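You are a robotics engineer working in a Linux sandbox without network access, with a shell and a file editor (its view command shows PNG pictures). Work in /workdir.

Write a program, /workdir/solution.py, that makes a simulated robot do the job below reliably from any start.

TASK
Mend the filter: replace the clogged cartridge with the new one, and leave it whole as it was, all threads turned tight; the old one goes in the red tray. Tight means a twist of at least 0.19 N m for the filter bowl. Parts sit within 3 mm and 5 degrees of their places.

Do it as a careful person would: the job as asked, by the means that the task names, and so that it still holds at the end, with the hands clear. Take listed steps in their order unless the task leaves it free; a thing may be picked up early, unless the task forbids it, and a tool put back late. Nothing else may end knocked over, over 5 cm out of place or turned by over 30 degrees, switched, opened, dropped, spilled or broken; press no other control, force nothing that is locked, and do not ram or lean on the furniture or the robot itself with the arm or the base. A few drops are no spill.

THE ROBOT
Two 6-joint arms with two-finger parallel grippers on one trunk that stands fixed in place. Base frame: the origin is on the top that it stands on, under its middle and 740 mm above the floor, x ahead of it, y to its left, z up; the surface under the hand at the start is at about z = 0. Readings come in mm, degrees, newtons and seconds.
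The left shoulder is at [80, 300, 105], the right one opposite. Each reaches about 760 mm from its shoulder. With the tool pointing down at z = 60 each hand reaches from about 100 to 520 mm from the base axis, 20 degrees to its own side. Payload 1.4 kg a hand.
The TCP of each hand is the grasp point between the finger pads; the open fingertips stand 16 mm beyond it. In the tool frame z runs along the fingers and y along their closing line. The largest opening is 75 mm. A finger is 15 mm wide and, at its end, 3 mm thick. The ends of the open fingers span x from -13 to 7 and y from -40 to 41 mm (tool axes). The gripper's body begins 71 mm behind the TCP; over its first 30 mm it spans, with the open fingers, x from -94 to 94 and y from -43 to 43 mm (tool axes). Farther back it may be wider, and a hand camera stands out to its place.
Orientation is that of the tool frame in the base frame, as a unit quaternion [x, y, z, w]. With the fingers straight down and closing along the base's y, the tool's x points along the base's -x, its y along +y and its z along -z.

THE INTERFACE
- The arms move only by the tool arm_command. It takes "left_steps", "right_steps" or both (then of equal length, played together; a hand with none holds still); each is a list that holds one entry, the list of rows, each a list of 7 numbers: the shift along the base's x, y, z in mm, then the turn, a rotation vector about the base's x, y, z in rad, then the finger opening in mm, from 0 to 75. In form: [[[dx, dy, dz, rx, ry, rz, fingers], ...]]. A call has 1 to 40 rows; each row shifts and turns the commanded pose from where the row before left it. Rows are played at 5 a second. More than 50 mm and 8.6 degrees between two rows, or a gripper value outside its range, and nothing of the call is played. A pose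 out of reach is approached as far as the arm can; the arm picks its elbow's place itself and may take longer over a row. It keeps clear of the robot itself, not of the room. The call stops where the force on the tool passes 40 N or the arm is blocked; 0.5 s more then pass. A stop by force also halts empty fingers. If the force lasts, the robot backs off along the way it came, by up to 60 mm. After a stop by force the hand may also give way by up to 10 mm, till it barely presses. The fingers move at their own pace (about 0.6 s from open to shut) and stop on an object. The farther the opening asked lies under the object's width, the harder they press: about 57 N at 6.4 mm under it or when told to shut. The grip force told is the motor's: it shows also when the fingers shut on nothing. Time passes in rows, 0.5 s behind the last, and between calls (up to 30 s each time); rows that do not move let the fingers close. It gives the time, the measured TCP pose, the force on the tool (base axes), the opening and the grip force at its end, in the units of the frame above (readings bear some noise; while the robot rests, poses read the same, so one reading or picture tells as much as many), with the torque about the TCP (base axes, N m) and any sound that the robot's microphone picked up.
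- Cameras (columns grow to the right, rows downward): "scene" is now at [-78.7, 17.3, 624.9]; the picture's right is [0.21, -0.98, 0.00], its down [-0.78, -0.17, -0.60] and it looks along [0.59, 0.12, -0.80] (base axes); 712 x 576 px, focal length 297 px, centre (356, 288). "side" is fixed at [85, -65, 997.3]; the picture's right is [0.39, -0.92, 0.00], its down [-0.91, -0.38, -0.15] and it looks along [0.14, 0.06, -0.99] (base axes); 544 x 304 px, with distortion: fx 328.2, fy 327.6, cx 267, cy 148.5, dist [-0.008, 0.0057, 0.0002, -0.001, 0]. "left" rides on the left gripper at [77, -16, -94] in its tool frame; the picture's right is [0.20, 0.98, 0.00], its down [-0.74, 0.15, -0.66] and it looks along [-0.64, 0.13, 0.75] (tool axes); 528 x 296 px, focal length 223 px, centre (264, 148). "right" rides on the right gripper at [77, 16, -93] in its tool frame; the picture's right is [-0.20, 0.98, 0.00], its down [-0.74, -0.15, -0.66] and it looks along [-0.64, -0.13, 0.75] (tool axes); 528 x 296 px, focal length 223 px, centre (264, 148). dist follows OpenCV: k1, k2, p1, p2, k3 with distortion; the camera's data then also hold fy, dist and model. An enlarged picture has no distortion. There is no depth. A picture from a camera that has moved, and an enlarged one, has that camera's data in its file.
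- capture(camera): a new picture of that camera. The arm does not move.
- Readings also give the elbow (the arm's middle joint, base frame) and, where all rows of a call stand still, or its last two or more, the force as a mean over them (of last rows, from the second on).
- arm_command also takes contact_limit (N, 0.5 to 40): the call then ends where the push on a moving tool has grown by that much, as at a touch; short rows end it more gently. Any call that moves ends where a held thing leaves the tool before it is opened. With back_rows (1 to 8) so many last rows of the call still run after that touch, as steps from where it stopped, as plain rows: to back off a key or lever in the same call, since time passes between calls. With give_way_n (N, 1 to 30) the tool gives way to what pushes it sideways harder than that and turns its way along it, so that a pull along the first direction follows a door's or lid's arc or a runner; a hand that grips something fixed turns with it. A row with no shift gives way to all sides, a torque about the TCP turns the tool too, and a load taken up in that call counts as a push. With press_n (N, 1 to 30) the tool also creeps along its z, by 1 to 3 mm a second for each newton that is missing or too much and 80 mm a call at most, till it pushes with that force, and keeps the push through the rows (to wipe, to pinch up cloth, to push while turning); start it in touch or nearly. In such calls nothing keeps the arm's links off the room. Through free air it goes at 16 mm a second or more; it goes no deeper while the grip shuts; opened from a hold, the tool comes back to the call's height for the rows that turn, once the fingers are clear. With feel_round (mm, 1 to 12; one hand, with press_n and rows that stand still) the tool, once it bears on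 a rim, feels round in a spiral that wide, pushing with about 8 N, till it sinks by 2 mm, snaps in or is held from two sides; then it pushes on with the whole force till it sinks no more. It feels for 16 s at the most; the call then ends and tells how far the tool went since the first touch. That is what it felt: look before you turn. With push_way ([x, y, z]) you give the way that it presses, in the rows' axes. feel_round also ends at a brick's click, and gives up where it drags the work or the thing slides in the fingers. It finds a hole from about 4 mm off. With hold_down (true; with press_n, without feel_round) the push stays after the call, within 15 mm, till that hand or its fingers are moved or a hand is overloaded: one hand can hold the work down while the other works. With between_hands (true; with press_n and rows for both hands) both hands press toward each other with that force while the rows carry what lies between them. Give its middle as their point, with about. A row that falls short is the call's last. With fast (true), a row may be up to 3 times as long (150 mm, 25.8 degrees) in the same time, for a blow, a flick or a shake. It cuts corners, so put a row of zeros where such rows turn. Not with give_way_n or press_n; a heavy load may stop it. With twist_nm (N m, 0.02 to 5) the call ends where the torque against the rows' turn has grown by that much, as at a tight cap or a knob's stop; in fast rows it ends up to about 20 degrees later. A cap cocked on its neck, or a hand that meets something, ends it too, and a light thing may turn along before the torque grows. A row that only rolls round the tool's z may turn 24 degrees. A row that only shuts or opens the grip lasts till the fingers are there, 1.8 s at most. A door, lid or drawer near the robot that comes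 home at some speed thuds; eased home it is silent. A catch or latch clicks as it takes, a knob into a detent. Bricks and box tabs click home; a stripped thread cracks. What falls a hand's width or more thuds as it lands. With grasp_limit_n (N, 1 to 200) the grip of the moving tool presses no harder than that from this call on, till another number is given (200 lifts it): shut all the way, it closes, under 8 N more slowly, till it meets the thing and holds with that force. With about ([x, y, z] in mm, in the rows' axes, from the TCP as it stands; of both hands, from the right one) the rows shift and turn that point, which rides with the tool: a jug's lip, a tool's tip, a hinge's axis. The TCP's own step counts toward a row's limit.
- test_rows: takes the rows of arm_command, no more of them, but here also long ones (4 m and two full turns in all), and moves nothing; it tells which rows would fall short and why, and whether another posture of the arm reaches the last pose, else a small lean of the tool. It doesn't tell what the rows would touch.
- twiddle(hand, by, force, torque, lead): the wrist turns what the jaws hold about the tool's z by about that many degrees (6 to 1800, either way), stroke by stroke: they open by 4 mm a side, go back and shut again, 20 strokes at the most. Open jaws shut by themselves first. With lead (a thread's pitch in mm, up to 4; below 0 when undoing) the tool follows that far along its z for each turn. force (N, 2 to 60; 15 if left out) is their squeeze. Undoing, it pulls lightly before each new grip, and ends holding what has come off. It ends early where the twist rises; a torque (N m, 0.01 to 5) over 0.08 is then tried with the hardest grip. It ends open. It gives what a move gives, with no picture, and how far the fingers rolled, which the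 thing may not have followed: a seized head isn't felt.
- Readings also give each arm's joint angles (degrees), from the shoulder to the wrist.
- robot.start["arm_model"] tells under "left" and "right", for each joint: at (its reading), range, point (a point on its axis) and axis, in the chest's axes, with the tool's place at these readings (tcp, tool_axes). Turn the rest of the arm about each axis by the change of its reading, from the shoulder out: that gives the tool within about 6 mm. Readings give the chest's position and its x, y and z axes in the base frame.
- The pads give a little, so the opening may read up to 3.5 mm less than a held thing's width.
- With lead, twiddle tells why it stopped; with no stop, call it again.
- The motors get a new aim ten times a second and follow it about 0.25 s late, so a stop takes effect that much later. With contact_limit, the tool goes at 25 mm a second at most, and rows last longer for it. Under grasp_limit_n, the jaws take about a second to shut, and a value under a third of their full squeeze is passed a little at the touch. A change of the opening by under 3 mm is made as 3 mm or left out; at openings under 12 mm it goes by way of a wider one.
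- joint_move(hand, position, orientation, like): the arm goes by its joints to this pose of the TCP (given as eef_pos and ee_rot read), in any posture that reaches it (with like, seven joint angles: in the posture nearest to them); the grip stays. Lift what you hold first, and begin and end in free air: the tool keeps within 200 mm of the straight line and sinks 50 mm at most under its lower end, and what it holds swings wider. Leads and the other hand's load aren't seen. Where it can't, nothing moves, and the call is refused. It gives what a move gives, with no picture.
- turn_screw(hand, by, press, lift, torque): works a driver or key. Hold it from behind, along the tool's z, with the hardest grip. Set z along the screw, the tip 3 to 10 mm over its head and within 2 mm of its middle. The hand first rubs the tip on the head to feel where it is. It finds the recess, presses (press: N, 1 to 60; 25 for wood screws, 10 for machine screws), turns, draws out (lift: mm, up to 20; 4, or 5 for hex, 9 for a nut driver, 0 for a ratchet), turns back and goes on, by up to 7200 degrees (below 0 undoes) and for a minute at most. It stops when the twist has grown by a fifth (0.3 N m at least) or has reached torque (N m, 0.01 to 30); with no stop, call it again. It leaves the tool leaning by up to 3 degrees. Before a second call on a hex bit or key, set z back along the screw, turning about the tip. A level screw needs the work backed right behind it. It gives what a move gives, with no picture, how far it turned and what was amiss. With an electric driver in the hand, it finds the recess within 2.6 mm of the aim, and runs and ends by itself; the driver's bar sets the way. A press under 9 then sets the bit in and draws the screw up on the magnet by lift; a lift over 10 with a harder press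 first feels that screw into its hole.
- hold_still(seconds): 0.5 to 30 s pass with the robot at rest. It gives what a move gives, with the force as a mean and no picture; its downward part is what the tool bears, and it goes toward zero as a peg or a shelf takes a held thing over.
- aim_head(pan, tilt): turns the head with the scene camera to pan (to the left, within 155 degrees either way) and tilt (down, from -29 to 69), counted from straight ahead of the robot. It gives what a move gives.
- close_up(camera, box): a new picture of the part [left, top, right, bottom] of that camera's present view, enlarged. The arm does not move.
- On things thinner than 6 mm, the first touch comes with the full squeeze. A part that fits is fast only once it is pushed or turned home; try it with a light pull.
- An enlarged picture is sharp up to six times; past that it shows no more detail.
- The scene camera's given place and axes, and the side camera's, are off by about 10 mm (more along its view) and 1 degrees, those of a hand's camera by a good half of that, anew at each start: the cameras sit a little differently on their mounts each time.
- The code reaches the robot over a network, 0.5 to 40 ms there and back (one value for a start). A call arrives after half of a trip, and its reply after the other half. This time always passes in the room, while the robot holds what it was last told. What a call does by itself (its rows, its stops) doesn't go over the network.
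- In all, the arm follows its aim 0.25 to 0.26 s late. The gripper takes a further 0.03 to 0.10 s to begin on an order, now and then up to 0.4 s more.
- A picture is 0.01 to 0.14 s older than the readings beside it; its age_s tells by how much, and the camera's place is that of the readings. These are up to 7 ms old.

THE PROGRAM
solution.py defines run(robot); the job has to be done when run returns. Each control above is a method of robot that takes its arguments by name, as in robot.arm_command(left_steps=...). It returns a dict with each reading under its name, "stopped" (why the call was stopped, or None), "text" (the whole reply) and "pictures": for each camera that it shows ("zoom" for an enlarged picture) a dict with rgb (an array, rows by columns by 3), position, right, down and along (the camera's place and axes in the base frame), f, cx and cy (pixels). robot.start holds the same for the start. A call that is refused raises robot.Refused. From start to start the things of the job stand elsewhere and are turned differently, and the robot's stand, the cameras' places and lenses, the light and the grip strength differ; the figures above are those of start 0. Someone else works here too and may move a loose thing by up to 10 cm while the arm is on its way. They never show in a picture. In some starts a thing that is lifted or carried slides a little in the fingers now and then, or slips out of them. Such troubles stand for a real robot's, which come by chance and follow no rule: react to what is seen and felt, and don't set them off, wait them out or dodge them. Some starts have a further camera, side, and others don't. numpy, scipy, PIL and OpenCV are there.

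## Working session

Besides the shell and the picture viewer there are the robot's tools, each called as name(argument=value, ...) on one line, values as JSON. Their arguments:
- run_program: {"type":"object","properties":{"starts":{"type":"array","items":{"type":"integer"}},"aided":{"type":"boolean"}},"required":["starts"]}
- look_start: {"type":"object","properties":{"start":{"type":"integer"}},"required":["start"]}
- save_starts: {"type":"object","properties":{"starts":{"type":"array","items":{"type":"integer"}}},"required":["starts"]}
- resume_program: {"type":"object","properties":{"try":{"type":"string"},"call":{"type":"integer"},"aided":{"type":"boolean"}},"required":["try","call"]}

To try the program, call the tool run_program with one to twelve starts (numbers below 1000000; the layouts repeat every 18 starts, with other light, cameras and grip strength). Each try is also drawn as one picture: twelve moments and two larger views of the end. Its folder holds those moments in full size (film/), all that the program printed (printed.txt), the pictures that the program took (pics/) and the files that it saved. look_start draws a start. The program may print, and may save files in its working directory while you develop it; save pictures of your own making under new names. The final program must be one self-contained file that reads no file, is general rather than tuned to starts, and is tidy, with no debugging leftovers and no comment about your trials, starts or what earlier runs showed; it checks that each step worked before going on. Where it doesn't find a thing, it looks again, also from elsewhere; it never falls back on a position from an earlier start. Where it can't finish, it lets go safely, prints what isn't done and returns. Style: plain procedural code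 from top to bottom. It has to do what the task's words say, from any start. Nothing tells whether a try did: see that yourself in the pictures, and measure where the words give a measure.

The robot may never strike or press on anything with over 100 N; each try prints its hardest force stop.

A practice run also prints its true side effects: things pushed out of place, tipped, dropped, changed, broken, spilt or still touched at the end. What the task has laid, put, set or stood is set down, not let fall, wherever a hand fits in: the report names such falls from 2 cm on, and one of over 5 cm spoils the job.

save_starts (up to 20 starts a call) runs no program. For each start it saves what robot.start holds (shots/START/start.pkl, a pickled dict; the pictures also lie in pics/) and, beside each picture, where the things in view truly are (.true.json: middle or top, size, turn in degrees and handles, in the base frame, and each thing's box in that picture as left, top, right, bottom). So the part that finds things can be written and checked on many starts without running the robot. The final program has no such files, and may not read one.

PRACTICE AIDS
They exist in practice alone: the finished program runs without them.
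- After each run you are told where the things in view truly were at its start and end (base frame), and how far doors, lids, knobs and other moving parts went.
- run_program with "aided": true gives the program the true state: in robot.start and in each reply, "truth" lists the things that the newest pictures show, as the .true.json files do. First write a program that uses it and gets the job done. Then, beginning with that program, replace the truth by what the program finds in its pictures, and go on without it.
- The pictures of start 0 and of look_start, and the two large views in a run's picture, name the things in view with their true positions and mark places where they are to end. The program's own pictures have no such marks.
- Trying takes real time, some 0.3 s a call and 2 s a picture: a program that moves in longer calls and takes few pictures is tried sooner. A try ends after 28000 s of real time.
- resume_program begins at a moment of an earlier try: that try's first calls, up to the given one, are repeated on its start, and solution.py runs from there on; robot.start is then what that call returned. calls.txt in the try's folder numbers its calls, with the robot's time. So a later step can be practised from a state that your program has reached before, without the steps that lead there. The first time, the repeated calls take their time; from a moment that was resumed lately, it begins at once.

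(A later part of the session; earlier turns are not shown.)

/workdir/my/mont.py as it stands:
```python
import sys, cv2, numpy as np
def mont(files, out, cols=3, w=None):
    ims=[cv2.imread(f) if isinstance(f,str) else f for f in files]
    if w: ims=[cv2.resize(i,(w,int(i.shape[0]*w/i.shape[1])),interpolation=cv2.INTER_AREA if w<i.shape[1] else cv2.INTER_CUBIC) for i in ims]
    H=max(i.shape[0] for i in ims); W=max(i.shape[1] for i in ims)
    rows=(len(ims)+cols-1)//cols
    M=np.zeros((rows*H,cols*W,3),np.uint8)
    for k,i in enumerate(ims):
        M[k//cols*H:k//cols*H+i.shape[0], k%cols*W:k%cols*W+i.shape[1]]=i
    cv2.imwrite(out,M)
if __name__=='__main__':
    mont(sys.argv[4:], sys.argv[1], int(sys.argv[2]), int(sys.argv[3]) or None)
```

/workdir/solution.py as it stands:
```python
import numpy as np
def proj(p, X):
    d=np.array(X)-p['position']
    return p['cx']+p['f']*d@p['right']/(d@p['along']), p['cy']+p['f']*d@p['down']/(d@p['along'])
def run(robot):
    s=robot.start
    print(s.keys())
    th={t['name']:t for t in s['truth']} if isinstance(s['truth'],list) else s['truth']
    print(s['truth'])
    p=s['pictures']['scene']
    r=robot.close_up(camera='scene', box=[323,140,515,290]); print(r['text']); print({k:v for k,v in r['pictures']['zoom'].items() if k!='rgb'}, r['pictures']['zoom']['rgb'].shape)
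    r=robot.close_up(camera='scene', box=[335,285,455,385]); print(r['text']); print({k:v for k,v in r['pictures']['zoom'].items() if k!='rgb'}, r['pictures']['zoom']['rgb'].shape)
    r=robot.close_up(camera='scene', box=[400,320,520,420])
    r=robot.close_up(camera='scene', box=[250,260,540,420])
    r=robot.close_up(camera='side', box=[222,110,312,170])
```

View /workdir/my/m.png

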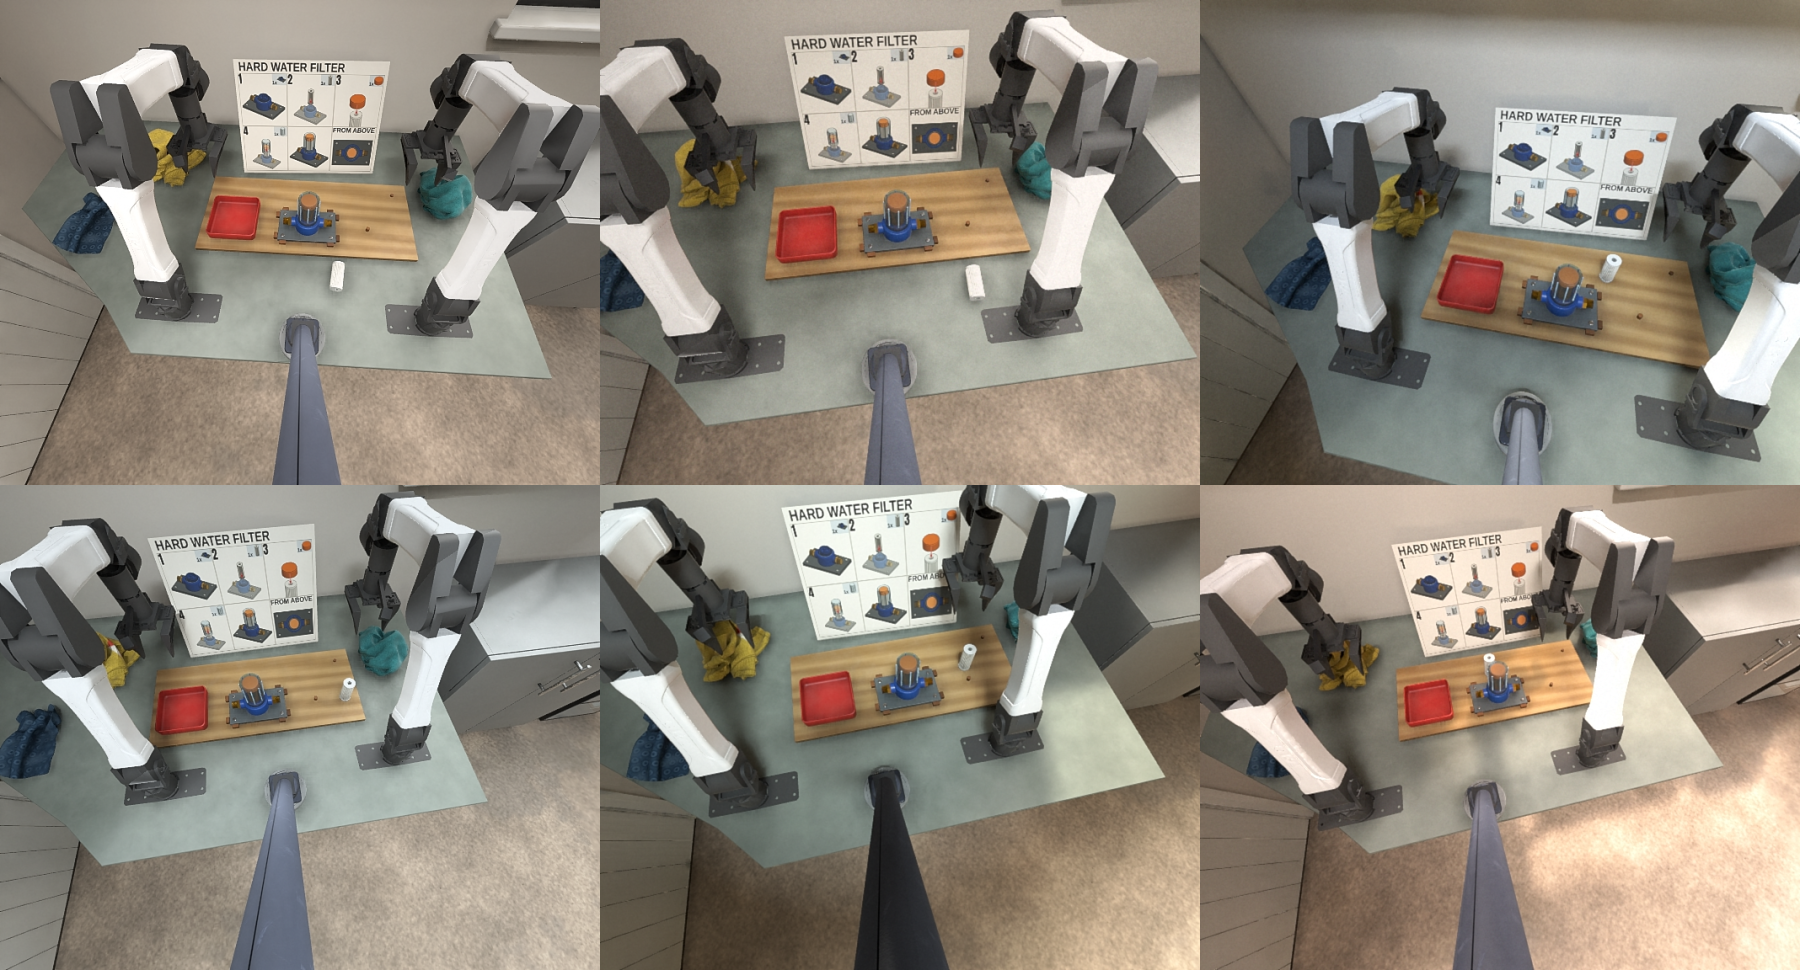

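run_program(starts=[0], aided=true)

```text
start 0: the program ran to its end; ended at 0 s after 5 calls; force stops 0; side effects: none; picture: runs/002_start0/film.png
truly, at the start (base frame, mm): new cartridge middle [211.0, -148.0, 47.0], turned 58.0 degrees; centring cap middle [250.0, 0.0, 126.0], turned -90.0 degrees; filter bowl middle [250.0, 0.0, 98.0], turned -90.0 degrees; clogged cartridge middle [250.0, 0.0, 91.0], turned -90.0 degrees; scrap tray top [260.0, 205.0, 16.0], turned -90.0 degrees; teal t-shirt middle [389.0, -408.0, 29.0], its own corners (two of the hem, then the upper outer ends) [[443.0, -392.0, 1.0], [431.0, -455.0, 1.0], [397.0, -508.0, 2.0], [344.0, -392.0, 1.0]], the middle of its top edge [394.0, -462.0, 27.0], 21% lying open; red tray middle [260.0, 205.0, 27.0], turned -90.0 degrees; yellow t-shirt middle [476.0, 456.0, 35.0], its own corners (two of the hem, then the upper outer ends) [[572.0, 470.0, 2.0], [485.0, 490.0, 2.0], [400.0, 523.0, 1.0], [515.0, 369.0, 1.0]], the middle of its top edge [390.0, 406.0, 9.0], 22% lying open; filter leaflet middle [567.0, 15.0, 133.0], turned -89.0 degrees; filter parts board middle [295.0, 0.0, 12.0], turned -90.0 degrees; filter head middle [250.0, 0.0, 42.0], turned -90.0 degrees
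truly, at the end (base frame, mm): new cartridge middle [211.0, -148.0, 47.0], turned 58.0 degrees; centring cap middle [250.0, 0.0, 126.0], turned -90.0 degrees; filter bowl middle [250.0, 0.0, 98.0], turned -90.0 degrees; clogged cartridge middle [250.0, 0.0, 91.0], turned -90.0 degrees; scrap tray top [260.0, 205.0, 16.0], turned -90.0 degrees; teal t-shirt middle [389.0, -408.0, 29.0], its own corners (two of the hem, then the upper outer ends) [[443.0, -392.0, 1.0], [431.0, -455.0, 1.0], [397.0, -508.0, 2.0], [344.0, -392.0, 1.0]], the middle of its top edge [394.0, -462.0, 27.0], 21% lying open; red tray middle [260.0, 205.0, 27.0], turned -90.0 degrees; yellow t-shirt middle [476.0, 456.0, 35.0], its own corners (two of the hem, then the upper outer ends) [[572.0, 470.0, 2.0], [485.0, 490.0, 2.0], [400.0, 523.0, 1.0], [515.0, 369.0, 1.0]], the middle of its top edge [390.0, 406.0, 9.0], 22% lying open; filter leaflet middle [567.0, 15.0, 133.0], turned -89.0 degrees; filter parts board middle [295.0, 0.0, 12.0], turned -90.0 degrees; filter head middle [250.0, 0.0, 42.0], turned -90.0 degrees
an, tilt', 'truth', 'pictures', 'arm_model'])
[{'name': 'new cartridge', 'centre': [211.0, -148.0, 47.0], 'size': [32.0, 32.0, 70.0], 'yaw': 58.0, 'tilt': 0, 'foot_top_z': [12.0, 82.0]}, {'name': 'centring cap', 'centre': [250.0, 0.0, 126.0], 'size': [40.0, 40.0, 16.0], 'yaw': -90.0, 'tilt': 0, 'foot_top_z': [118.0, 134.0]}, {'name': 'filter bowl', 'centre': [250.0, 0.0, 98.0], 'size': [56.0, 56.0, 82.0], 'yaw': -90.0, 'tilt': 0, 'foot_top_z': [57.0, 138.0]}, {'name': 'clogged cartridge', 'centre': [250.0, 0.0, 91.0], 'size': [32.0, 32.0, 70.0], 'yaw': -90.0, 'tilt': 0, 'foot_top_z': [56.0, 126.0]}, {'name': 'scrap tray', 'top': [260.0, 205.0, 16.0], 'size': [124.0, 124.0],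 'yaw': -90.0}, {'name': 'teal t-shirt', 'centre': [389.0, -408.0, 29.0], 'corners': [[297.0, -415.0, 34.0], [416.0, -507.0, 4.0], [491.0, -375.0, 4.0], [371.0, -333.0, 47.0]], 'top_z': 97.0, 'own_corners': [[443.0, -392.0, 1.0], [431.0, -455.0, 1.0], [397.0, -508.0, 2.0], [344.0, -392.0, 1.0]], 'lies_open': 0.21, 'neck': [394.0, -462.0, 27.0]}, {'name': 'red tray', 'centre': [260.0, 205.0, 27.0], 'size': [130.0, 130.0, 30.0], 'yaw': -90.0, 'tilt': 0, 'foot_top_z': [12.0, 42.0]}, {'name': 'yellow t-shirt', 'centre': [476.0, 456.0, 35.0], 'corners': [[390.0, 398.0, 4.0], [523.0, 355.0, 10.0], [569.0, 496.0, 10.0], [394.0, 534.0, 8.0]], 'top_z': 112.0, 'own_corners': [[572.0, 470.0, 2.0], [485.0, 490.0, 2.0], [400.0, 523.0, 1.0], [515.0, 369.0, 1.0]], 'lies_open': 0.22, 'neck': [390.0, 406.0, 9.0]}, {'name': 'filter leaflet', 'centre': [567.0, 15.0, 133.0], 'size': [420.0, 193.0, 265.0], 'yaw': -89.0, 'tilt': 0, 'foot_top_z': [0.0, 265.0]}, {'name': 'filter parts board', 'centre': [295.0, 0.0, 12.0], 'size': [600.0, 260.0, 24.0], 'yaw': -90.0, 'tilt': 0, 'foot_top_z': [0.0, 24.0]}, {'name': 'filter head', 'centre': [250.0, 0.0, 42.0], 'size': [160.0, 100.0, 60.0], 'yaw': -90.0, 'tilt': 0, 'foot_top_z': [12.0, 72.0]}]
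3.71 times; it has an f, cx and cy of its own
{'position': array([-78.7,  17.3, 624.9]), 'right': array([ 0.2077, -0.9782,  0.    ]), 'down': array([-0.7822, -0.1661, -0.6005]), 'along': array([ 0.5874,  0.1247, -0.7996]), 'f': 1100.7, 'cx': 122.4, 'cy': 558.7, 'age_s': 0.025} (576, 712, 3)
5.76 times; it has an f, cx and cy of its own
{'position': array([-78.7,  17.3, 624.9]), 'right': array([ 0.2077, -0.9782,  0.    ]), 'down': array([-0.7822, -0.1661, -0.6005]), 'along': array([ 0.5874,  0.1247, -0.7996]), 'f': 1709.7, 'cx': 131.4, 'cy': 17.3, 'age_s': 0.035} (576, 712, 3)
```

```bash
cd /workdir; ls -R runs/002_start0; cat runs/002_start0/calls.txt; head -c 600 runs/002_start0/printed.txt
```

```text
runs/002_start0:
calls.txt
film
film.png
pics
printed.txt
solution.py

runs/002_start0/film:
00_0s.png
01_0s.png
02_0s.png
03_0s.png
04_0s.png
05_0s.png
06_0s.png
07_0s.png
08_0s.png
09_0s.png
10_0s.png
11_0s.png

runs/002_start0/pics:
000_left.json
000_left.png
000_right.json
000_right.png
000_scene.json
000_scene.png
000_side.json
000_side.png
001_zoom.json
001_zoom.png
002_zoom.json
002_zoom.png
003_zoom.json
003_zoom.png
004_zoom.json
004_zoom.png
005_zoom.json
005_zoom.png
1 0.0 s close_up
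2 0.1 s close_up
3 0.1 s close_up
4 0.1 s close_up
5 0.1 s close_up
dict_keys(['stopped', 'text', 't', 'left_eef_pos', 'left_ee_rot', 'left_contact_force', 'left_wrist_torque', 'left_grip_width', 'left_gripper_force', 'left_joint angles', 'left_elbow', 'right_eef_pos', 'right_ee_rot', 'right_contact_force', 'right_wrist_torque', 'right_grip_width', 'right_gripper_force', 'right_joint angles', 'right_elbow', 'chest position', 'chest axes', 'head pan, tilt', 'truth', 'pictures', 'arm_model'])
[{'name': 'new cartridge', 'centre': [211.0, -148.0, 47.0], 'size': [32.0, 32.0, 70.0], 'yaw': 58.0, 'tilt': 0, 'foot_top_z': [12.0, 82.0]}, {'name': 'centring cap', 'centr
```

View /workdir/runs/002_start0/pics/001_zoom.png

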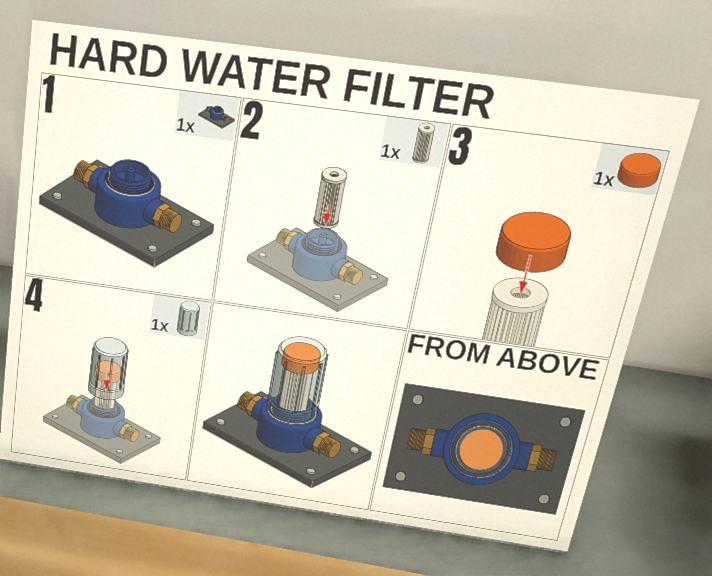

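View /workdir/runs/002_start0/pics/002_zoom.png

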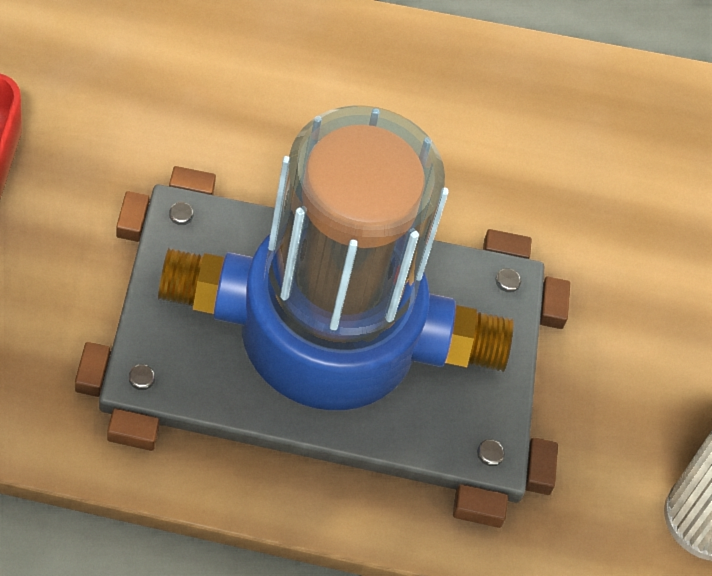

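View /workdir/runs/002_start0/pics/003_zoom.png

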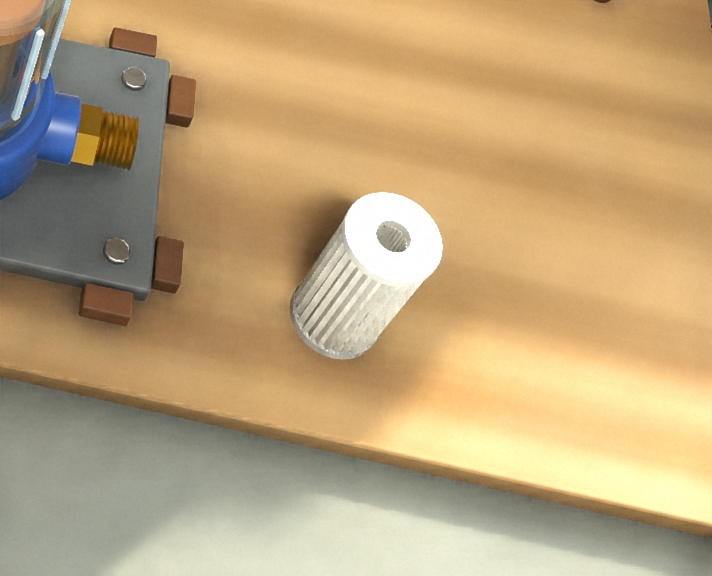

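View /workdir/runs/002_start0/pics/004_zoom.png

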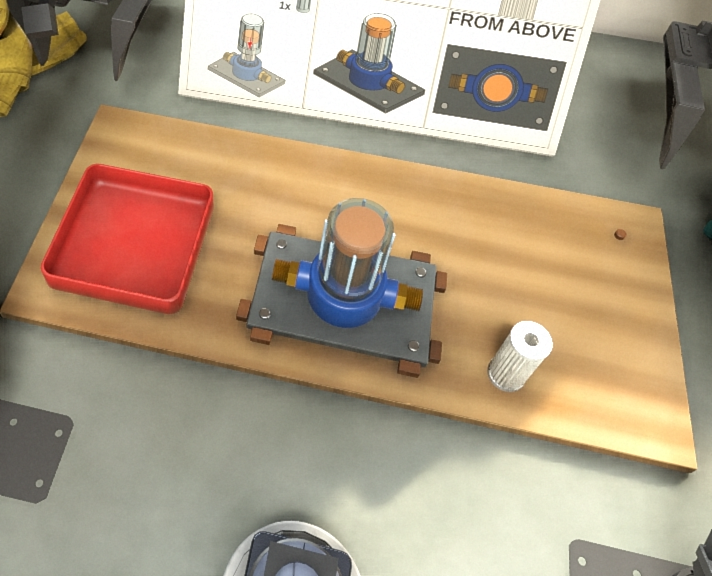

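View /workdir/runs/002_start0/film.png

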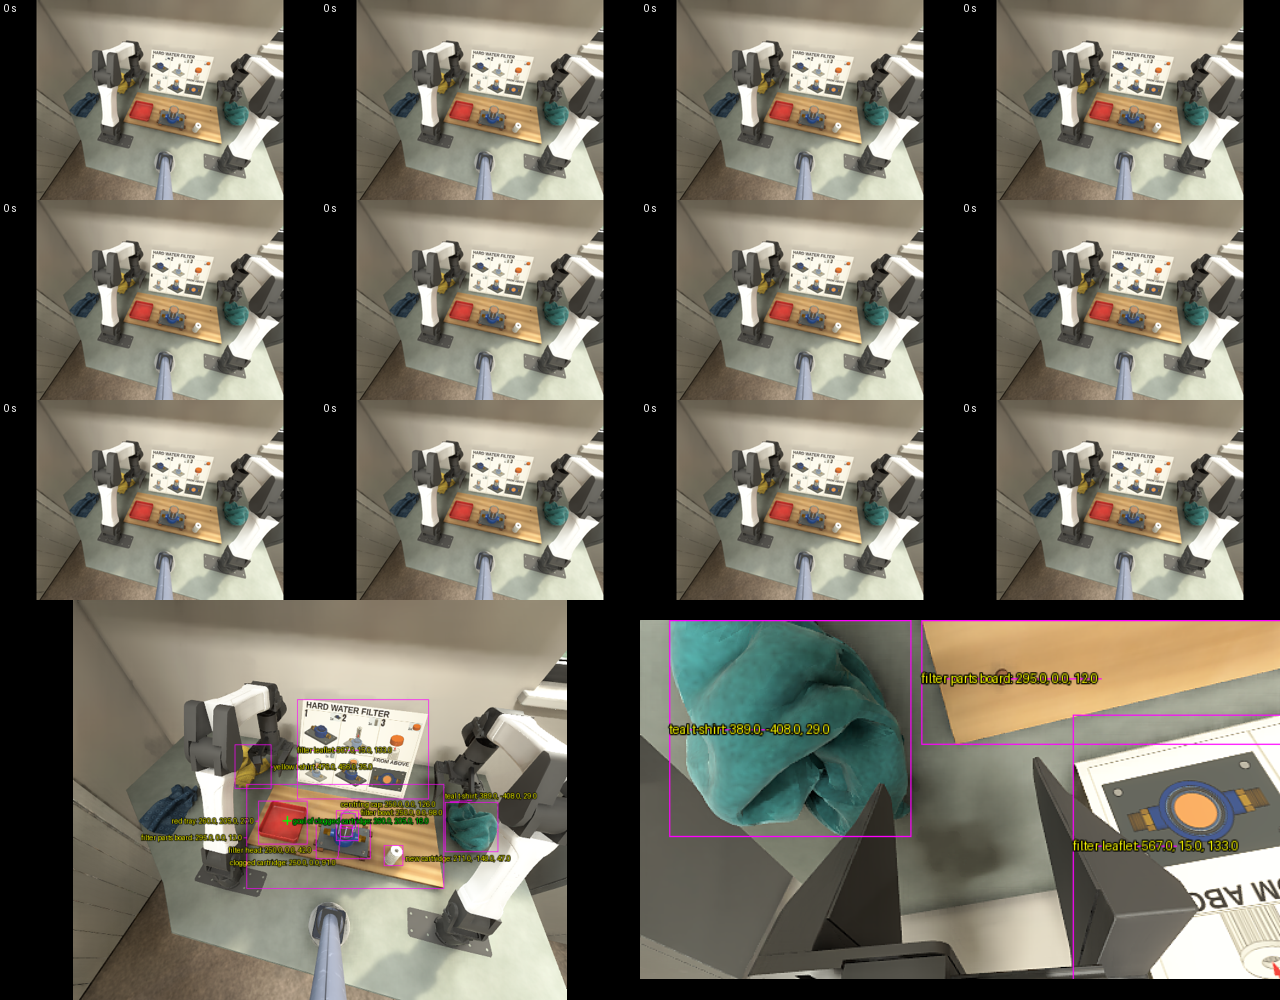

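```bash
cd /workdir; cat > my/kin.py <<'E'
import numpy as np, pickle
from scipy.spatial.transform import Rotation as Ro
from scipy.optimize import least_squares
S=pickle.load(open('/workdir/shots/0/start.pkl','rb'))
M=S['arm_model']
def fk(h,q,full=False):
    m=M[h]; R=np.eye(3); t=np.zeros(3); pts=[]
    for i in range(7):
        a=np.array(m['axis'][i]); p=np.array(m['point'][i])
        pts.append(R@p+t+[0,0,105])
        if not a.any(): continue
        r=Ro.from_rotvec(a/np.linalg.norm(a)*np.radians(q[i]-m['at'][i])).as_matrix()
        t=t+R@(p-r@p); R=R@r
    out=(R@np.array(m['tcp'])+t+[0,0,105], R@np.array(m['tool_axes']).T)
    return out+(pts,) if full else out
IDX=[0,1,3,4,5,6]
def ik(h,p,R,q0=None):
    m=M[h]; q0=np.array(m['at'] if q0 is None else q0,float)
    lo=np.array([m['range'][i][0] for i in IDX]); hi=np.array([m['range'][i][1] for i in IDX])
    def f(x):
        q=np.zeros(7); q[IDX]=x; a,b=fk(h,q)
        return np.r_[a-p, 200*Ro.from_matrix(b@R.T).as_rotvec()]
    s=least_squares(f,np.clip(q0[IDX],lo+.01,hi-.01),bounds=(lo,hi))
    q=np.zeros(7); q[IDX]=s.x
    return q,np.linalg.norm(s.fun[:3]),np.degrees(np.linalg.norm(s.fun[3:])/200)
DOWN=np.diag([-1.,1,-1])
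def down(yaw,pitch=0):
    return Ro.from_euler('z',yaw,degrees=True).as_matrix()@Ro.from_euler('y',-pitch,degrees=True).as_matrix()@DOWN
if __name__=='__main__':
    np.set_printoptions(precision=0,suppress=True)
    for h,sy in (('left',300),('right',-300)):
        for xy in [(250,0),(300,0),(250,-100),(300,-100),(250,50),(300,50),(310,255),(260,105),(390,-94),(168,-225),(150,-200),(155,-82)]:
            az=np.degrees(np.arctan2(xy[1]-sy,xy[0]-60))
            line=f'{h} {xy} r={np.hypot(xy[0]-60,xy[1]-sy):.0f} az={az:.0f}: '
            for dy in (0,45,90):
                zm=None
                for z in range(40,260,5):
                    q,e,a=ik(h,np.array([*xy,z]),down(az+dy*np.sign(sy)))
                    if e<.3 and a<.2: zm=z;qq=q
                line+=f' roll{dy}: zmax {zm} '+(str(qq) if zm and dy==0 else '')
            print(line)
E
time python3 my/kin.py
```

```text
left (250, 0) r=355 az=-58:  roll0: zmax 145 [58. 30.  0. 62. 88. 90. -0.] roll45: zmax 150  roll90: zmax 160 
left (300, 0) r=384 az=-51:  roll0: zmax 125 [51. 38.  0. 54. 88. 90. -0.] roll45: zmax 130  roll90: zmax 150 
left (250, -100) r=443 az=-65:  roll0: zmax 60 [65. 56.  0. 37. 87. 90. -0.] roll45: zmax 80  roll90: zmax 110 
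left (300, -100) r=466 az=-59:  roll0: zmax None  roll45: zmax 40  roll90: zmax 85 
left (250, 50) r=314 az=-53:  roll0: zmax 160 [53. 20.  0. 73. 87. 90. -0.] roll45: zmax 165  roll90: zmax 175 
left (300, 50) r=347 az=-46:  roll0: zmax 150 [46. 28.  0. 64. 88. 90. -0.] roll45: zmax 155  roll90: zmax 165 
left (310, 255) r=254 az=-10:  roll0: zmax 175 [10.  7.  0. 86. 87. 90. -0.] roll45: zmax 180  roll90: zmax 180 
left (260, 105) r=279 az=-44:  roll0: zmax 170 [44. 12.  0. 81. 87. 90. -0.] roll45: zmax 175  roll90: zmax 180 
left (390, -94) r=514 az=-50:  roll0: zmax None  roll45: zmax None  roll90: zmax None 
left (168, -225) r=536 az=-78:  roll0: zmax None  roll45: zmax None  roll90: zmax None 
left (150, -200) r=508 az=-80:  roll0: zmax None  roll45: zmax None  roll90: zmax None 
left (155, -82) r=394 az=-76:  roll0: zmax 115 [76. 40.  0. 53. 87. 90. -0.] roll45: zmax 125  roll90: zmax 145 
right (250, 0) r=355 az=58:  roll0: zmax 145 [58. 30.  0. 62. 88. 90.  0.] roll45: zmax 150  roll90: zmax 160 
right (300, 0) r=384 az=51:  roll0: zmax 125 [51. 38.  0. 54. 88. 90.  0.] roll45: zmax 130  roll90: zmax 150 
right (250, -100) r=276 az=46:  roll0: zmax 175 [46. 12.  0. 80. 88. 90.  0.] roll45: zmax 175  roll90: zmax 180 
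right (300, -100) r=312 az=40:  roll0: zmax 165 [40. 20.  0. 72. 88. 90.  0.] roll45: zmax 165  roll90: zmax 175 
right (250, 50) r=398 az=62:  roll0: zmax 110 [62. 41.  0. 52. 87. 90.  0.] roll45: zmax 120  roll90: zmax 140 
right (300, 50) r=424 az=56:  roll0: zmax 85 [56. 50.  0. 43. 87. 90.  0.] roll45: zmax 100  roll90: zmax 125 
right (310, 255) r=609 az=66:  roll0: zmax None  roll45: zmax None  roll90: zmax None 
right (260, 105) r=452 az=64:  roll0: zmax 45 [64. 60.  0. 33. 87. 90.  0.] roll45: zmax 65  roll90: zmax 100 
right (390, -94) r=389 az=32:  roll0: zmax 120 [32. 39.  0. 53. 88. 90.  0.] roll45: zmax 130  roll90: zmax 150 
right (168, -225) r=131 az=35:  roll0: zmax 160 [ 35. -20.   0. 113.  87.  90.   0.] roll45: zmax 160  roll90: zmax 145 
right (150, -200) r=135 az=48:  roll0: zmax 165 [ 48. -20.   0. 112.  88.  90.   0.] roll45: zmax 160  roll90: zmax 145 
right (155, -82) r=238 az=66:  roll0: zmax 180 [66.  3.  0. 89. 88. 90.  0.] roll45: zmax 180  roll90: zmax 175 
real	0m46.118s
user	0m46.037s
sys	0m0.098s
```

save_starts(starts=[18,19,20,21,31,39,49,57,67,1001,2002,3003,4004,5005,60006,70007,80008,900009,123456,654321])

```text
shots/18: start.pkl, pics/000_scene.true.json, pics/000_right.true.json, pics/000_left.true.json, pics/000_side.true.json
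shots/19: start.pkl, pics/000_scene.true.json, pics/000_right.true.json, pics/000_left.true.json, pics/000_side.true.json
shots/20: start.pkl, pics/000_scene.true.json, pics/000_right.true.json, pics/000_left.true.json, pics/000_side.true.json
shots/21: start.pkl, pics/000_scene.true.json, pics/000_right.true.json, pics/000_left.true.json, pics/000_side.true.json
shots/31: start.pkl, pics/000_scene.true.json, pics/000_right.true.json, pics/000_left.true.json, pics/000_side.true.json
shots/39: start.pkl, pics/000_scene.true.json, pics/000_right.true.json, pics/000_left.true.json, pics/000_side.true.json
shots/49: start.pkl, pics/000_scene.true.json, pics/000_right.true.json, pics/000_left.true.json, pics/000_side.true.json
shots/57: start.pkl, pics/000_scene.true.json, pics/000_right.true.json, pics/000_left.true.json, pics/000_side.true.json
shots/67: start.pkl, pics/000_scene.true.json, pics/000_right.true.json, pics/000_left.true.json, pics/000_side.true.json
shots/1001: start.pkl, pics/000_scene.true.json, pics/000_right.true.json, pics/000_left.true.json, pics/000_side.true.json
shots/2002: start.pkl, pics/000_scene.true.json, pics/000_right.true.json, pics/000_left.true.json, pics/000_side.true.json
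shots/3003: start.pkl, pics/000_scene.true.json, pics/000_right.true.json, pics/000_left.true.json, pics/000_side.true.json
shots/4004: start.pkl, pics/000_scene.true.json, pics/000_right.true.json, pics/000_left.true.json, pics/000_side.true.json
shots/5005: start.pkl, pics/000_scene.true.json, pics/000_right.true.json, pics/000_left.true.json, pics/000_side.true.json
shots/60006: start.pkl, pics/000_scene.true.json, pics/000_right.true.json, pics/000_left.true.json, pics/000_side.true.json
shots/70007: start.pkl, pics/000_scene.true.json, pics/000_right.true.json, pics/000_left.true.json, pics/000_side.true.json
shots/80008: start.pkl, pics/000_scene.true.json, pics/000_right.true.json, pics/000_left.true.json, pics/000_side.true.json
shots/900009: start.pkl, pics/000_scene.true.json, pics/000_right.true.json, pics/000_left.true.json, pics/000_side.true.json
shots/123456: start.pkl, pics/000_scene.true.json, pics/000_right.true.json, pics/000_left.true.json, pics/000_side.true.json
shots/654321: start.pkl, pics/000_scene.true.json, pics/000_right.true.json, pics/000_left.true.json, pics/000_side.true.json
```

```bash
cd /workdir; python3 -c "
import json,pickle,glob,os
for s in sorted(map(int,os.listdir('shots')),key=lambda s:(s%18,s)):
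    if s<18 and s%18 not in (0,3,13): continue
    d=pickle.load(open(f'shots/{s}/start.pkl','rb'))
    th={}
    for f in glob.glob(f'shots/{s}/pics/*.true.json'):
        for t in json.load(open(f))['things']: th[t['name']]=t
    n=th['new cartridge']
    print(s,s%18,len(d['pictures']),d['pictures']['scene']['f'],d['pictures']['left']['f'],d['pictures']['right']['f'],d['head pan, tilt'],th['filter head']['centre'],th['filter head']['yaw'],n['centre'],n['yaw'],n['tilt'])
"; python3 my/mont.py my/m.png 3 600 shots/{1001,2002,3003,4004,5005,60006}/pics/000_scene.png
```

```text
0 0 4 296.8 223.0 223.0 [12.0, 53.1] [250.0, 0.0, 42.0] -90.0 [211.0, -148.0, 47.0] 58.0 0
18 0 4 288.2 223.0 223.0 [-5.0, 62.6] [250.0, 0.0, 42.0] -90.0 [211.0, -148.0, 47.0] 58.0 0
19 1 4 284.1 223.0 223.0 [-3.4, 59.7] [300.0, 0.0, 42.0] -90.0 [303.0, -250.0, 47.0] -54.0 0
5005 1 4 307.5 223.0 223.0 [-4.9, 48.8] [300.0, 0.0, 42.0] -90.0 [303.0, -250.0, 47.0] -54.0 0
20 2 4 298.3 223.0 223.0 [-1.9, 55.5] [300.0, -50.0, 42.0] -90.0 [328.0, -241.0, 47.0] -56.0 0
3 3 4 298.9 223.0 223.0 [3.1, 60.3] [300.0, 0.0, 42.0] -90.0 [155.0, -82.0, 15.0] 83.0 90
21 3 4 286.9 223.0 223.0 [12.9, 68.8] [300.0, 0.0, 42.0] -90.0 [155.0, -82.0, 15.0] 83.0 90
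39 3 4 270.7 223.0 223.0 [9.4, 63.5] [300.0, 0.0, 42.0] -90.0 [155.0, -82.0, 15.0] 83.0 90
57 3 4 341.7 223.0 223.0 [-0.1, 62.1] [300.0, 0.0, 42.0] -90.0 [155.0, -82.0, 15.0] 83.0 90
654321 3 4 340.0 223.0 223.0 [-0.8, 56.2] [300.0, 0.0, 42.0] -90.0 [155.0, -82.0, 15.0] 83.0 90
2002 4 4 268.3 223.0 223.0 [18.8, 65.7] [250.0, -50.0, 42.0] -90.0 [191.0, -172.0, 47.0] -142.0 0
70007 5 4 265.2 223.0 223.0 [0.6, 50.9] [250.0, -50.0, 42.0] -90.0 [343.0, -153.0, 47.0] 153.0 0
4004 8 4 276.0 223.0 223.0 [-11.2, 55.7] [250.0, -50.0, 42.0] -90.0 [168.0, -225.0, 47.0] -125.0 0
900009 9 4 301.6 223.0 223.0 [4.9, 56.0] [250.0, -50.0, 42.0] -90.0 [167.0, -242.0, 47.0] -33.0 0
1001 11 4 338.7 223.0 223.0 [4.7, 57.7] [300.0, 0.0, 42.0] -90.0 [387.0, -163.0, 47.0] 82.0 0
60006 12 4 296.1 223.0 223.0 [16.3, 64.2] [300.0, 0.0, 42.0] -90.0 [218.0, -180.0, 47.0] -71.0 0
123456 12 4 297.3 223.0 223.0 [3.1, 58.1] [300.0, 0.0, 42.0] -90.0 [218.0, -180.0, 47.0] -71.0 0
13 13 4 357.5 223.0 223.0 [-6.7, 59.3] [300.0, -50.0, 42.0] -90.0 [150.0, -200.0, 16.0] 85.0 90
31 13 4 323.3 223.0 223.0 [-15.8, 51.7] [300.0, -50.0, 42.0] -90.0 [150.0, -200.0, 16.0] 85.0 90
49 13 4 291.4 223.0 223.0 [-18.7, 64.9] [300.0, -50.0, 42.0] -90.0 [150.0, -200.0, 16.0] 85.0 90
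67 13 4 308.8 223.0 223.0 [-0.7, 60.2] [300.0, -50.0, 42.0] -90.0 [150.0, -200.0, 16.0] 85.0 90
3003 15 4 305.5 223.0 223.0 [-15.3, 53.7] [300.0, -100.0, 42.0] -90.0 [390.0, -94.0, 47.0] 124.0 0
80008 16 4 297.0 223.0 223.0 [-16.7, 57.6] [250.0, -100.0, 42.0] -90.0 [321.0, -231.0, 47.0] -40.0 0
```

View /workdir/my/m.png

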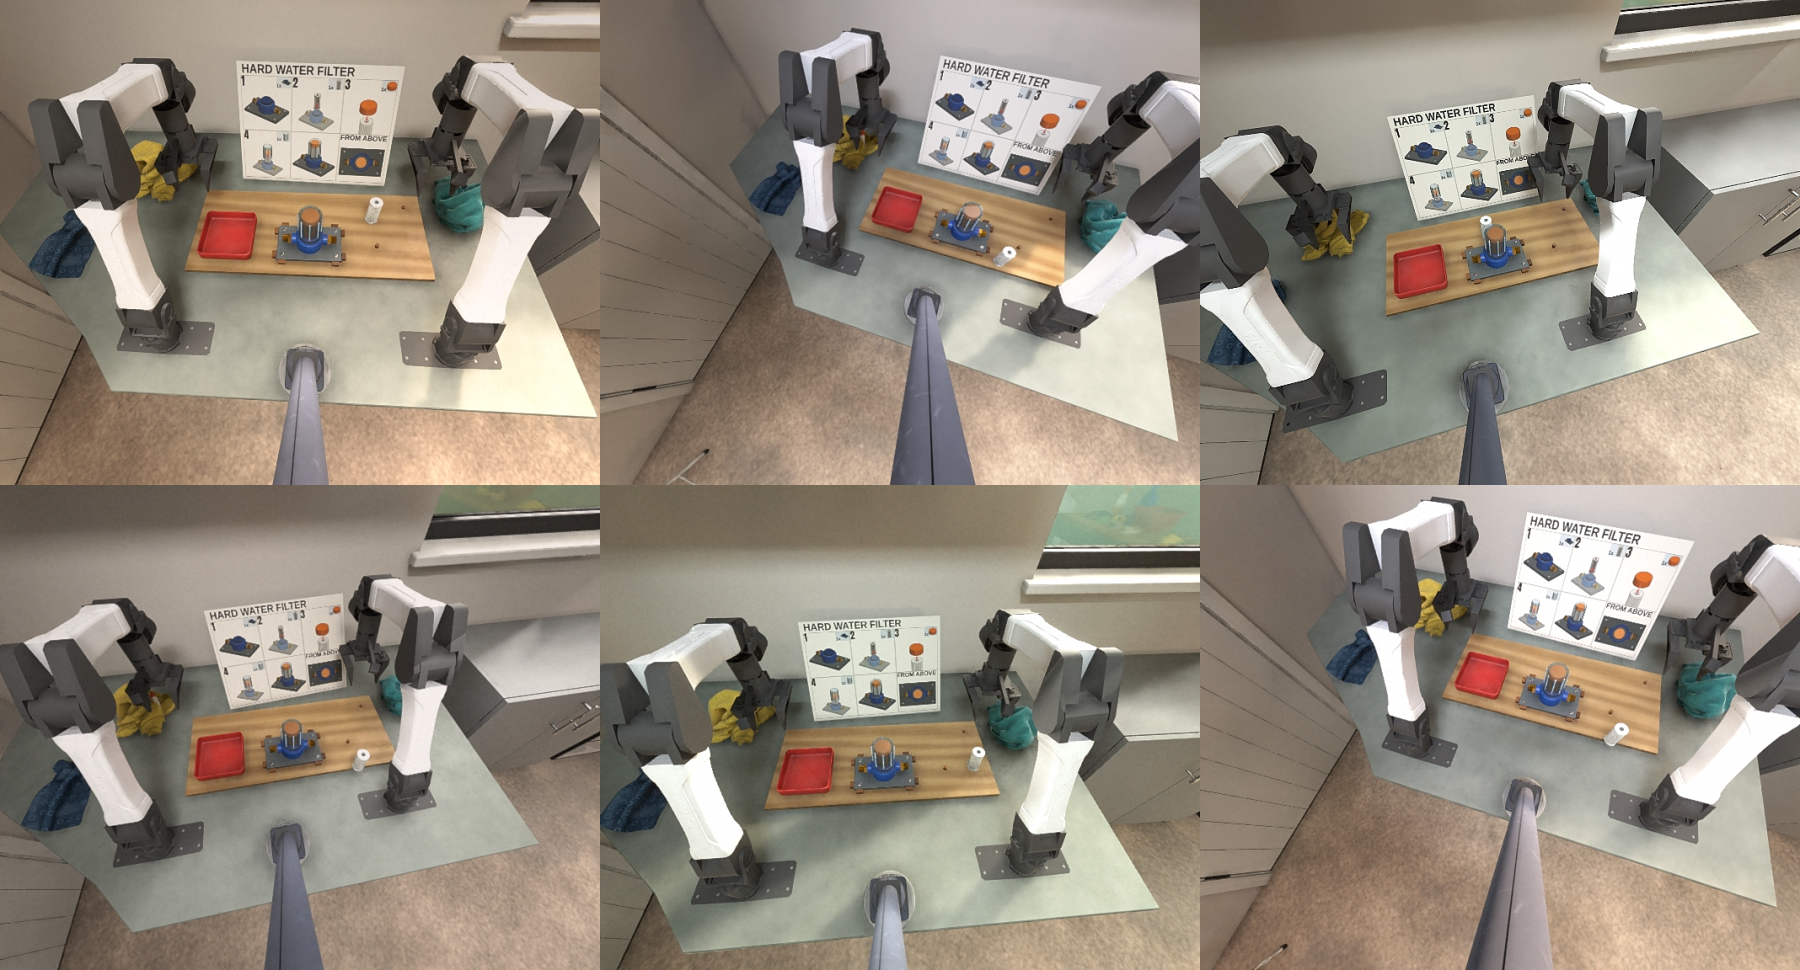

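```bash
cd /workdir; cat > my/base0.py <<'E'
import numpy as np, pickle, time
from scipy.spatial.transform import Rotation as Ro
np.set_printoptions(precision=1,suppress=True,linewidth=200)
DOWN=np.diag([-1.,1,-1])
def rz(a): return Ro.from_euler('z',a,degrees=True).as_matrix()
def ry(a): return Ro.from_euler('y',a,degrees=True).as_matrix()
def down(yaw,pitch=0): return rz(yaw)@ry(-pitch)@DOWN
class G: pass
g=G(); g.log=[]
def note(r,tag=''):
    g.r=r
    g.log.append((tag,{k:v for k,v in r.items() if k!='pictures'}))
    return r
def pose(h): return np.array(g.r[h+'_eef_pos']),Ro.from_quat(g.r[h+'_ee_rot']).as_matrix()
def init(robot):
    g.robot=robot; note(robot.start)
    g.cmd={h:pose(h) for h in ('left','right')}; g.open={h:g.r[h+'_grip_width'] for h in ('left','right')}
def show(h,tag=''):
    r=g.r;p,R=pose(h)
    print(tag,'t',r['t'],'p',p,'err',p-g.cmd[h][0],np.degrees(Ro.from_matrix(R@g.cmd[h][1].T).as_rotvec()),'F',r[h+'_contact_force'],'T',r[h+'_wrist_torque'],'w',r[h+'_grip_width'],r[h+'_gripper_force'],'q',np.array(r[h+'_joint angles'])[[0,1,3,4,5,6]],r['stopped'] or '')
def go(h,p=None,R=None,w=None,step=30,deg=7,still=1,tag='',**kw):
    p0,R0=g.cmd[h]
    p=p0 if p is None else np.array(p,float); R=R0 if R is None else R
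    if w is not None: g.open[h]=w
    rv=Ro.from_matrix(R@R0.T).as_rotvec()
    n=max(1,int(np.ceil(max(np.linalg.norm(p-p0)/step,np.degrees(np.linalg.norm(rv))/deg))))
    rows=[[*((p-p0)/n),*(rv/n),g.open[h]]]*n+[[0]*6+[g.open[h]]]*still
    rows=[[float(x) for x in r] for r in rows]
    r=note(g.robot.arm_command(**{h+'_steps':[rows]},**kw),tag)
    g.cmd[h]=(p,R); show(h,tag)
    return r
def az(h,p): return np.degrees(np.arctan2(p[1]-(300 if h=='left' else -300),p[0]-60))
def done(): pickle.dump(g.log,open('log.pkl','wb'))
E
cat my/base0.py > solution.py; cat >> solution.py <<'E'
def run(robot):
    init(robot); h='right'; C=np.array([250.,0,0]); a=az(h,C)
    t=time.time()
    r=go(h,[330,-280,190],down(0,20),tag='up'); print(r['text'],list(r.get('pictures',{})),time.time()-t)
    go(h,still=2,tag='zero'); go(h,still=2,tag='zero')
    r=go(h,C+[0,0,190],down(a,25),tag='over')
    go(h,still=2,tag='zero')
    r=robot.capture(camera=h); print(r['text'],r.keys())
    robot.close_up(camera=h,box=[132,0,396,148])
    for d in ([1,0,0],[1,0,0],[1,0,0],[1,0,0],[-1,0,0],[-1,0,0],[-1,0,0],[-1,0,0],[0,0,1],[0,0,1],[0,0,1],[0,0,-1],[0,0,-1],[0,0,-1],[0,1,0],[0,1,0],[0,1,0],[0,-1,0],[0,-1,0],[0,-1,0]):
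        go(h,g.cmd[h][0]+np.array(d)*2,tag=str(d))
    go(h,C+rz(a)@[-60,0,170],down(a,0),tag='back')
    robot.capture(camera=h)
    go(h,C+rz(a)@[-60,0,170],down(a,45),tag='p45')
    robot.capture(camera=h)
    robot.capture(camera='scene')
    print(time.time()-t)
    done()
E
```

```text
(no output)
```

run_program(starts=[0], aided=true)

```text
start 0: the program ran to its end; ended at 30 s after 32 calls; force stops 0; side effects: none; picture: runs/004_start0/film.png
truly, at the start (base frame, mm): new cartridge middle [211.0, -148.0, 47.0], turned 58.0 degrees; centring cap middle [250.0, 0.0, 126.0], turned -90.0 degrees; filter bowl middle [250.0, 0.0, 98.0], turned -90.0 degrees; clogged cartridge middle [250.0, 0.0, 91.0], turned -90.0 degrees; scrap tray top [260.0, 205.0, 16.0], turned -90.0 degrees; teal t-shirt middle [389.0, -408.0, 29.0], its own corners (two of the hem, then the upper outer ends) [[443.0, -392.0, 1.0], [431.0, -455.0, 1.0], [397.0, -508.0, 2.0], [344.0, -392.0, 1.0]], the middle of its top edge [394.0, -462.0, 27.0], 21% lying open; red tray middle [260.0, 205.0, 27.0], turned -90.0 degrees; yellow t-shirt middle [476.0, 456.0, 35.0], its own corners (two of the hem, then the upper outer ends) [[572.0, 470.0, 2.0], [485.0, 490.0, 2.0], [400.0, 523.0, 1.0], [515.0, 369.0, 1.0]], the middle of its top edge [390.0, 406.0, 9.0], 22% lying open; filter leaflet middle [567.0, 15.0, 133.0], turned -89.0 degrees; filter parts board middle [295.0, 0.0, 12.0], turned -90.0 degrees; filter head middle [250.0, 0.0, 42.0], turned -90.0 degrees
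truly, at the end (base frame, mm): new cartridge middle [211.0, -148.0, 47.0], turned 58.0 degrees; centring cap middle [250.0, 0.0, 126.0], turned -90.0 degrees; filter bowl middle [250.0, 0.0, 98.0], turned -90.0 degrees; clogged cartridge middle [250.0, 0.0, 91.0], turned -90.0 degrees; scrap tray top [260.0, 205.0, 16.0], turned -90.0 degrees; filter head middle [250.0, 0.0, 42.0], turned -90.0 degrees; red tray middle [260.0, 205.0, 27.0], turned -90.0 degrees; filter parts board middle [295.0, 0.0, 12.0], turned -90.0 degrees; yellow t-shirt middle [476.0, 456.0, 35.0], its own corners (two of the hem, then the upper outer ends) [[572.0, 470.0, 2.0], [485.0, 490.0, 2.0], [400.0, 523.0, 1.0], [515.0, 369.0, 1.0]], the middle of its top edge [390.0, 406.0, 9.0], 22% lying open; filter leaflet middle [567.0, 15.0, 133.0], turned -89.0 degrees; teal t-shirt middle [389.0, -408.0, 29.0], its own corners (two of the hem, then the upper outer ends) [[443.0, -392.0, 1.0], [431.0, -455.0, 1.0], [397.0, -508.0, 2.0], [344.0, -392.0, 1.0]], the middle of its top edge [394.0, -462.0, 27.0], 21% lying open
7 89.9 -0.3] 
[-1, 0, 0] t 14.9 p [251.3  -0.  188.4] err [ 1.3 -0.  -1.6] [-0.2  0.1 -0.1] F [-0.5, -0.1, -0.5] T [0.01, 0.03, 0.02] w 75.0 0.1 q [57.5  6.4 84.2 64.6 90.  -0.1] 
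[0, 0, 1] t 15.8 p [250.9  -0.7 188.7] err [ 0.9 -0.7 -3.3] [-0.3  0.2 -0. ] F [0.2, 0.1, -0.6] T [-0.01, -0.02, -0.02] w 75.0 0.1 q [57.5  6.4 84.  65.  89.9 -0.1] 
[0, 0, 1] t 16.8 p [250.1  -0.1 191.5] err [ 0.1 -0.1 -2.5] [-0.2  0.1 -0.1] F [-1.2, -1.8, -1.4] T [0.02, -0.01, 0.02] w 75.0 0.1 q [57.6  6.4 83.4 65.4 90.   0.1] 
[0, 0, 1] t 17.7 p [250.6  -0.5 194.5] err [ 0.6 -0.5 -1.5] [ 0.   0.1 -0.1] F [-0.3, -1.2, -0.4] T [0.0, -0.03, 0.06] w 75.0 0.0 q [57.5  6.4 82.8 65.9 89.9  0. ] 
[0, 0, -1] t 18.6 p [250.4  -0.3 194.3] err [ 0.4 -0.3  0.3] [ 0.   0.1 -0.1] F [0.4, 0.3, 0.7] T [0.0, 0.03, -0.02] w 75.0 0.1 q [57.6  6.4 82.8 65.8 90.   0. ] 
[0, 0, -1] t 19.5 p [250.3  -0.5 192.7] err [ 0.3 -0.5  0.7] [-0.1  0.2 -0.1] F [0.5, -0.1, -0.2] T [-0.04, 0.01, -0.01] w 75.0 0.1 q [57.5  6.4 83.2 65.5 89.9  0. ] 
[0, 0, -1] t 20.4 p [250.5  -0.7 189.1] err [ 0.5 -0.7 -0.9] [-0.3  0.3 -0.1] F [0.5, 0.5, -0.1] T [-0.03, 0.02, 0.0] w 75.0 0.1 q [57.5  6.3 84.  65.  90.   0. ] 
[0, 1, 0] t 21.3 p [249.3   0.  189. ] err [-0.7 -2.  -1. ] [-0.3  0.3 -0.1] F [1.1, -0.2, -1.3] T [0.01, 0.03, 0.01] w 75.0 0.0 q [57.7  6.3 84.  65.  90.   0.2] 
[0, 1, 0] t 22.2 p [248.7   1.4 189.3] err [-1.3 -2.6 -0.7] [-0.1  0.2  0. ] F [0.1, -1.6, -0.7] T [0.0, 0.0, 0.0] w 75.0 0.1 q [57.9  6.4 84.  64.8 90.   0.3] 
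[0, 1, 0] t 23.2 p [248.7   3.5 188.9] err [-1.3 -2.5 -1.1] [-0.1  0.2  0. ] F [0.1, -0.4, -0.1] T [-0.02, 0.03, 0.05] w 75.0 0.0 q [58.1  6.8 83.6 64.8 90.1  0.5] 
[0, -1, 0] t 24.1 p [249.2   3.3 189.4] err [-0.8 -0.7 -0.6] [-0.1  0.3 -0.1] F [-1.1, -0.9, 0.0] T [-0.01, 0.03, 0.0] w 75.0 0.0 q [58.   6.8 83.6 64.8 90.   0.4] 
[0, -1, 0] t 25.0 p [250.    2.5 189.2] err [ 0.   0.5 -0.8] [ 0.   0.2 -0.2] F [-0.6, 1.0, -0.1] T [0.02, -0.01, 0.04] w 75.0 0.0 q [57.8  6.7 83.6 64.8 90.   0.4] 
[0, -1, 0] t 25.9 p [249.9   0.9 188.6] err [-0.1  0.9 -1.4] [-0.1  0.2 -0.2] F [-0.3, 0.5, -1.1] T [0.02, -0.01, -0.05] w 75.0 0.1 q [57.7  6.5 84.  64.8 89.9  0.3] 
back t 27.4 p [218.2 -50.7 169.9] err [ 0.3 -0.  -0.1] [ 0.3 -0.5  0.1] F [0.1, 0.0, -0.5] T [0.03, -0.02, 0.02] w 75.0 0.0 q [57.8 15.5 76.6 87.5 90.3  0.1] 
p45 t 29.5 p [217.4 -51.2 170.5] err [-0.5 -0.5  0.5] [-0.2  0.2 -0.4] F [1.1, -1.1, -0.9] T [0.02, -0.01, 0.0] w 75.0 0.0 q [ 57.8 -25.7 122.8  38.   90.2   0.4] 
34.25150203704834
```

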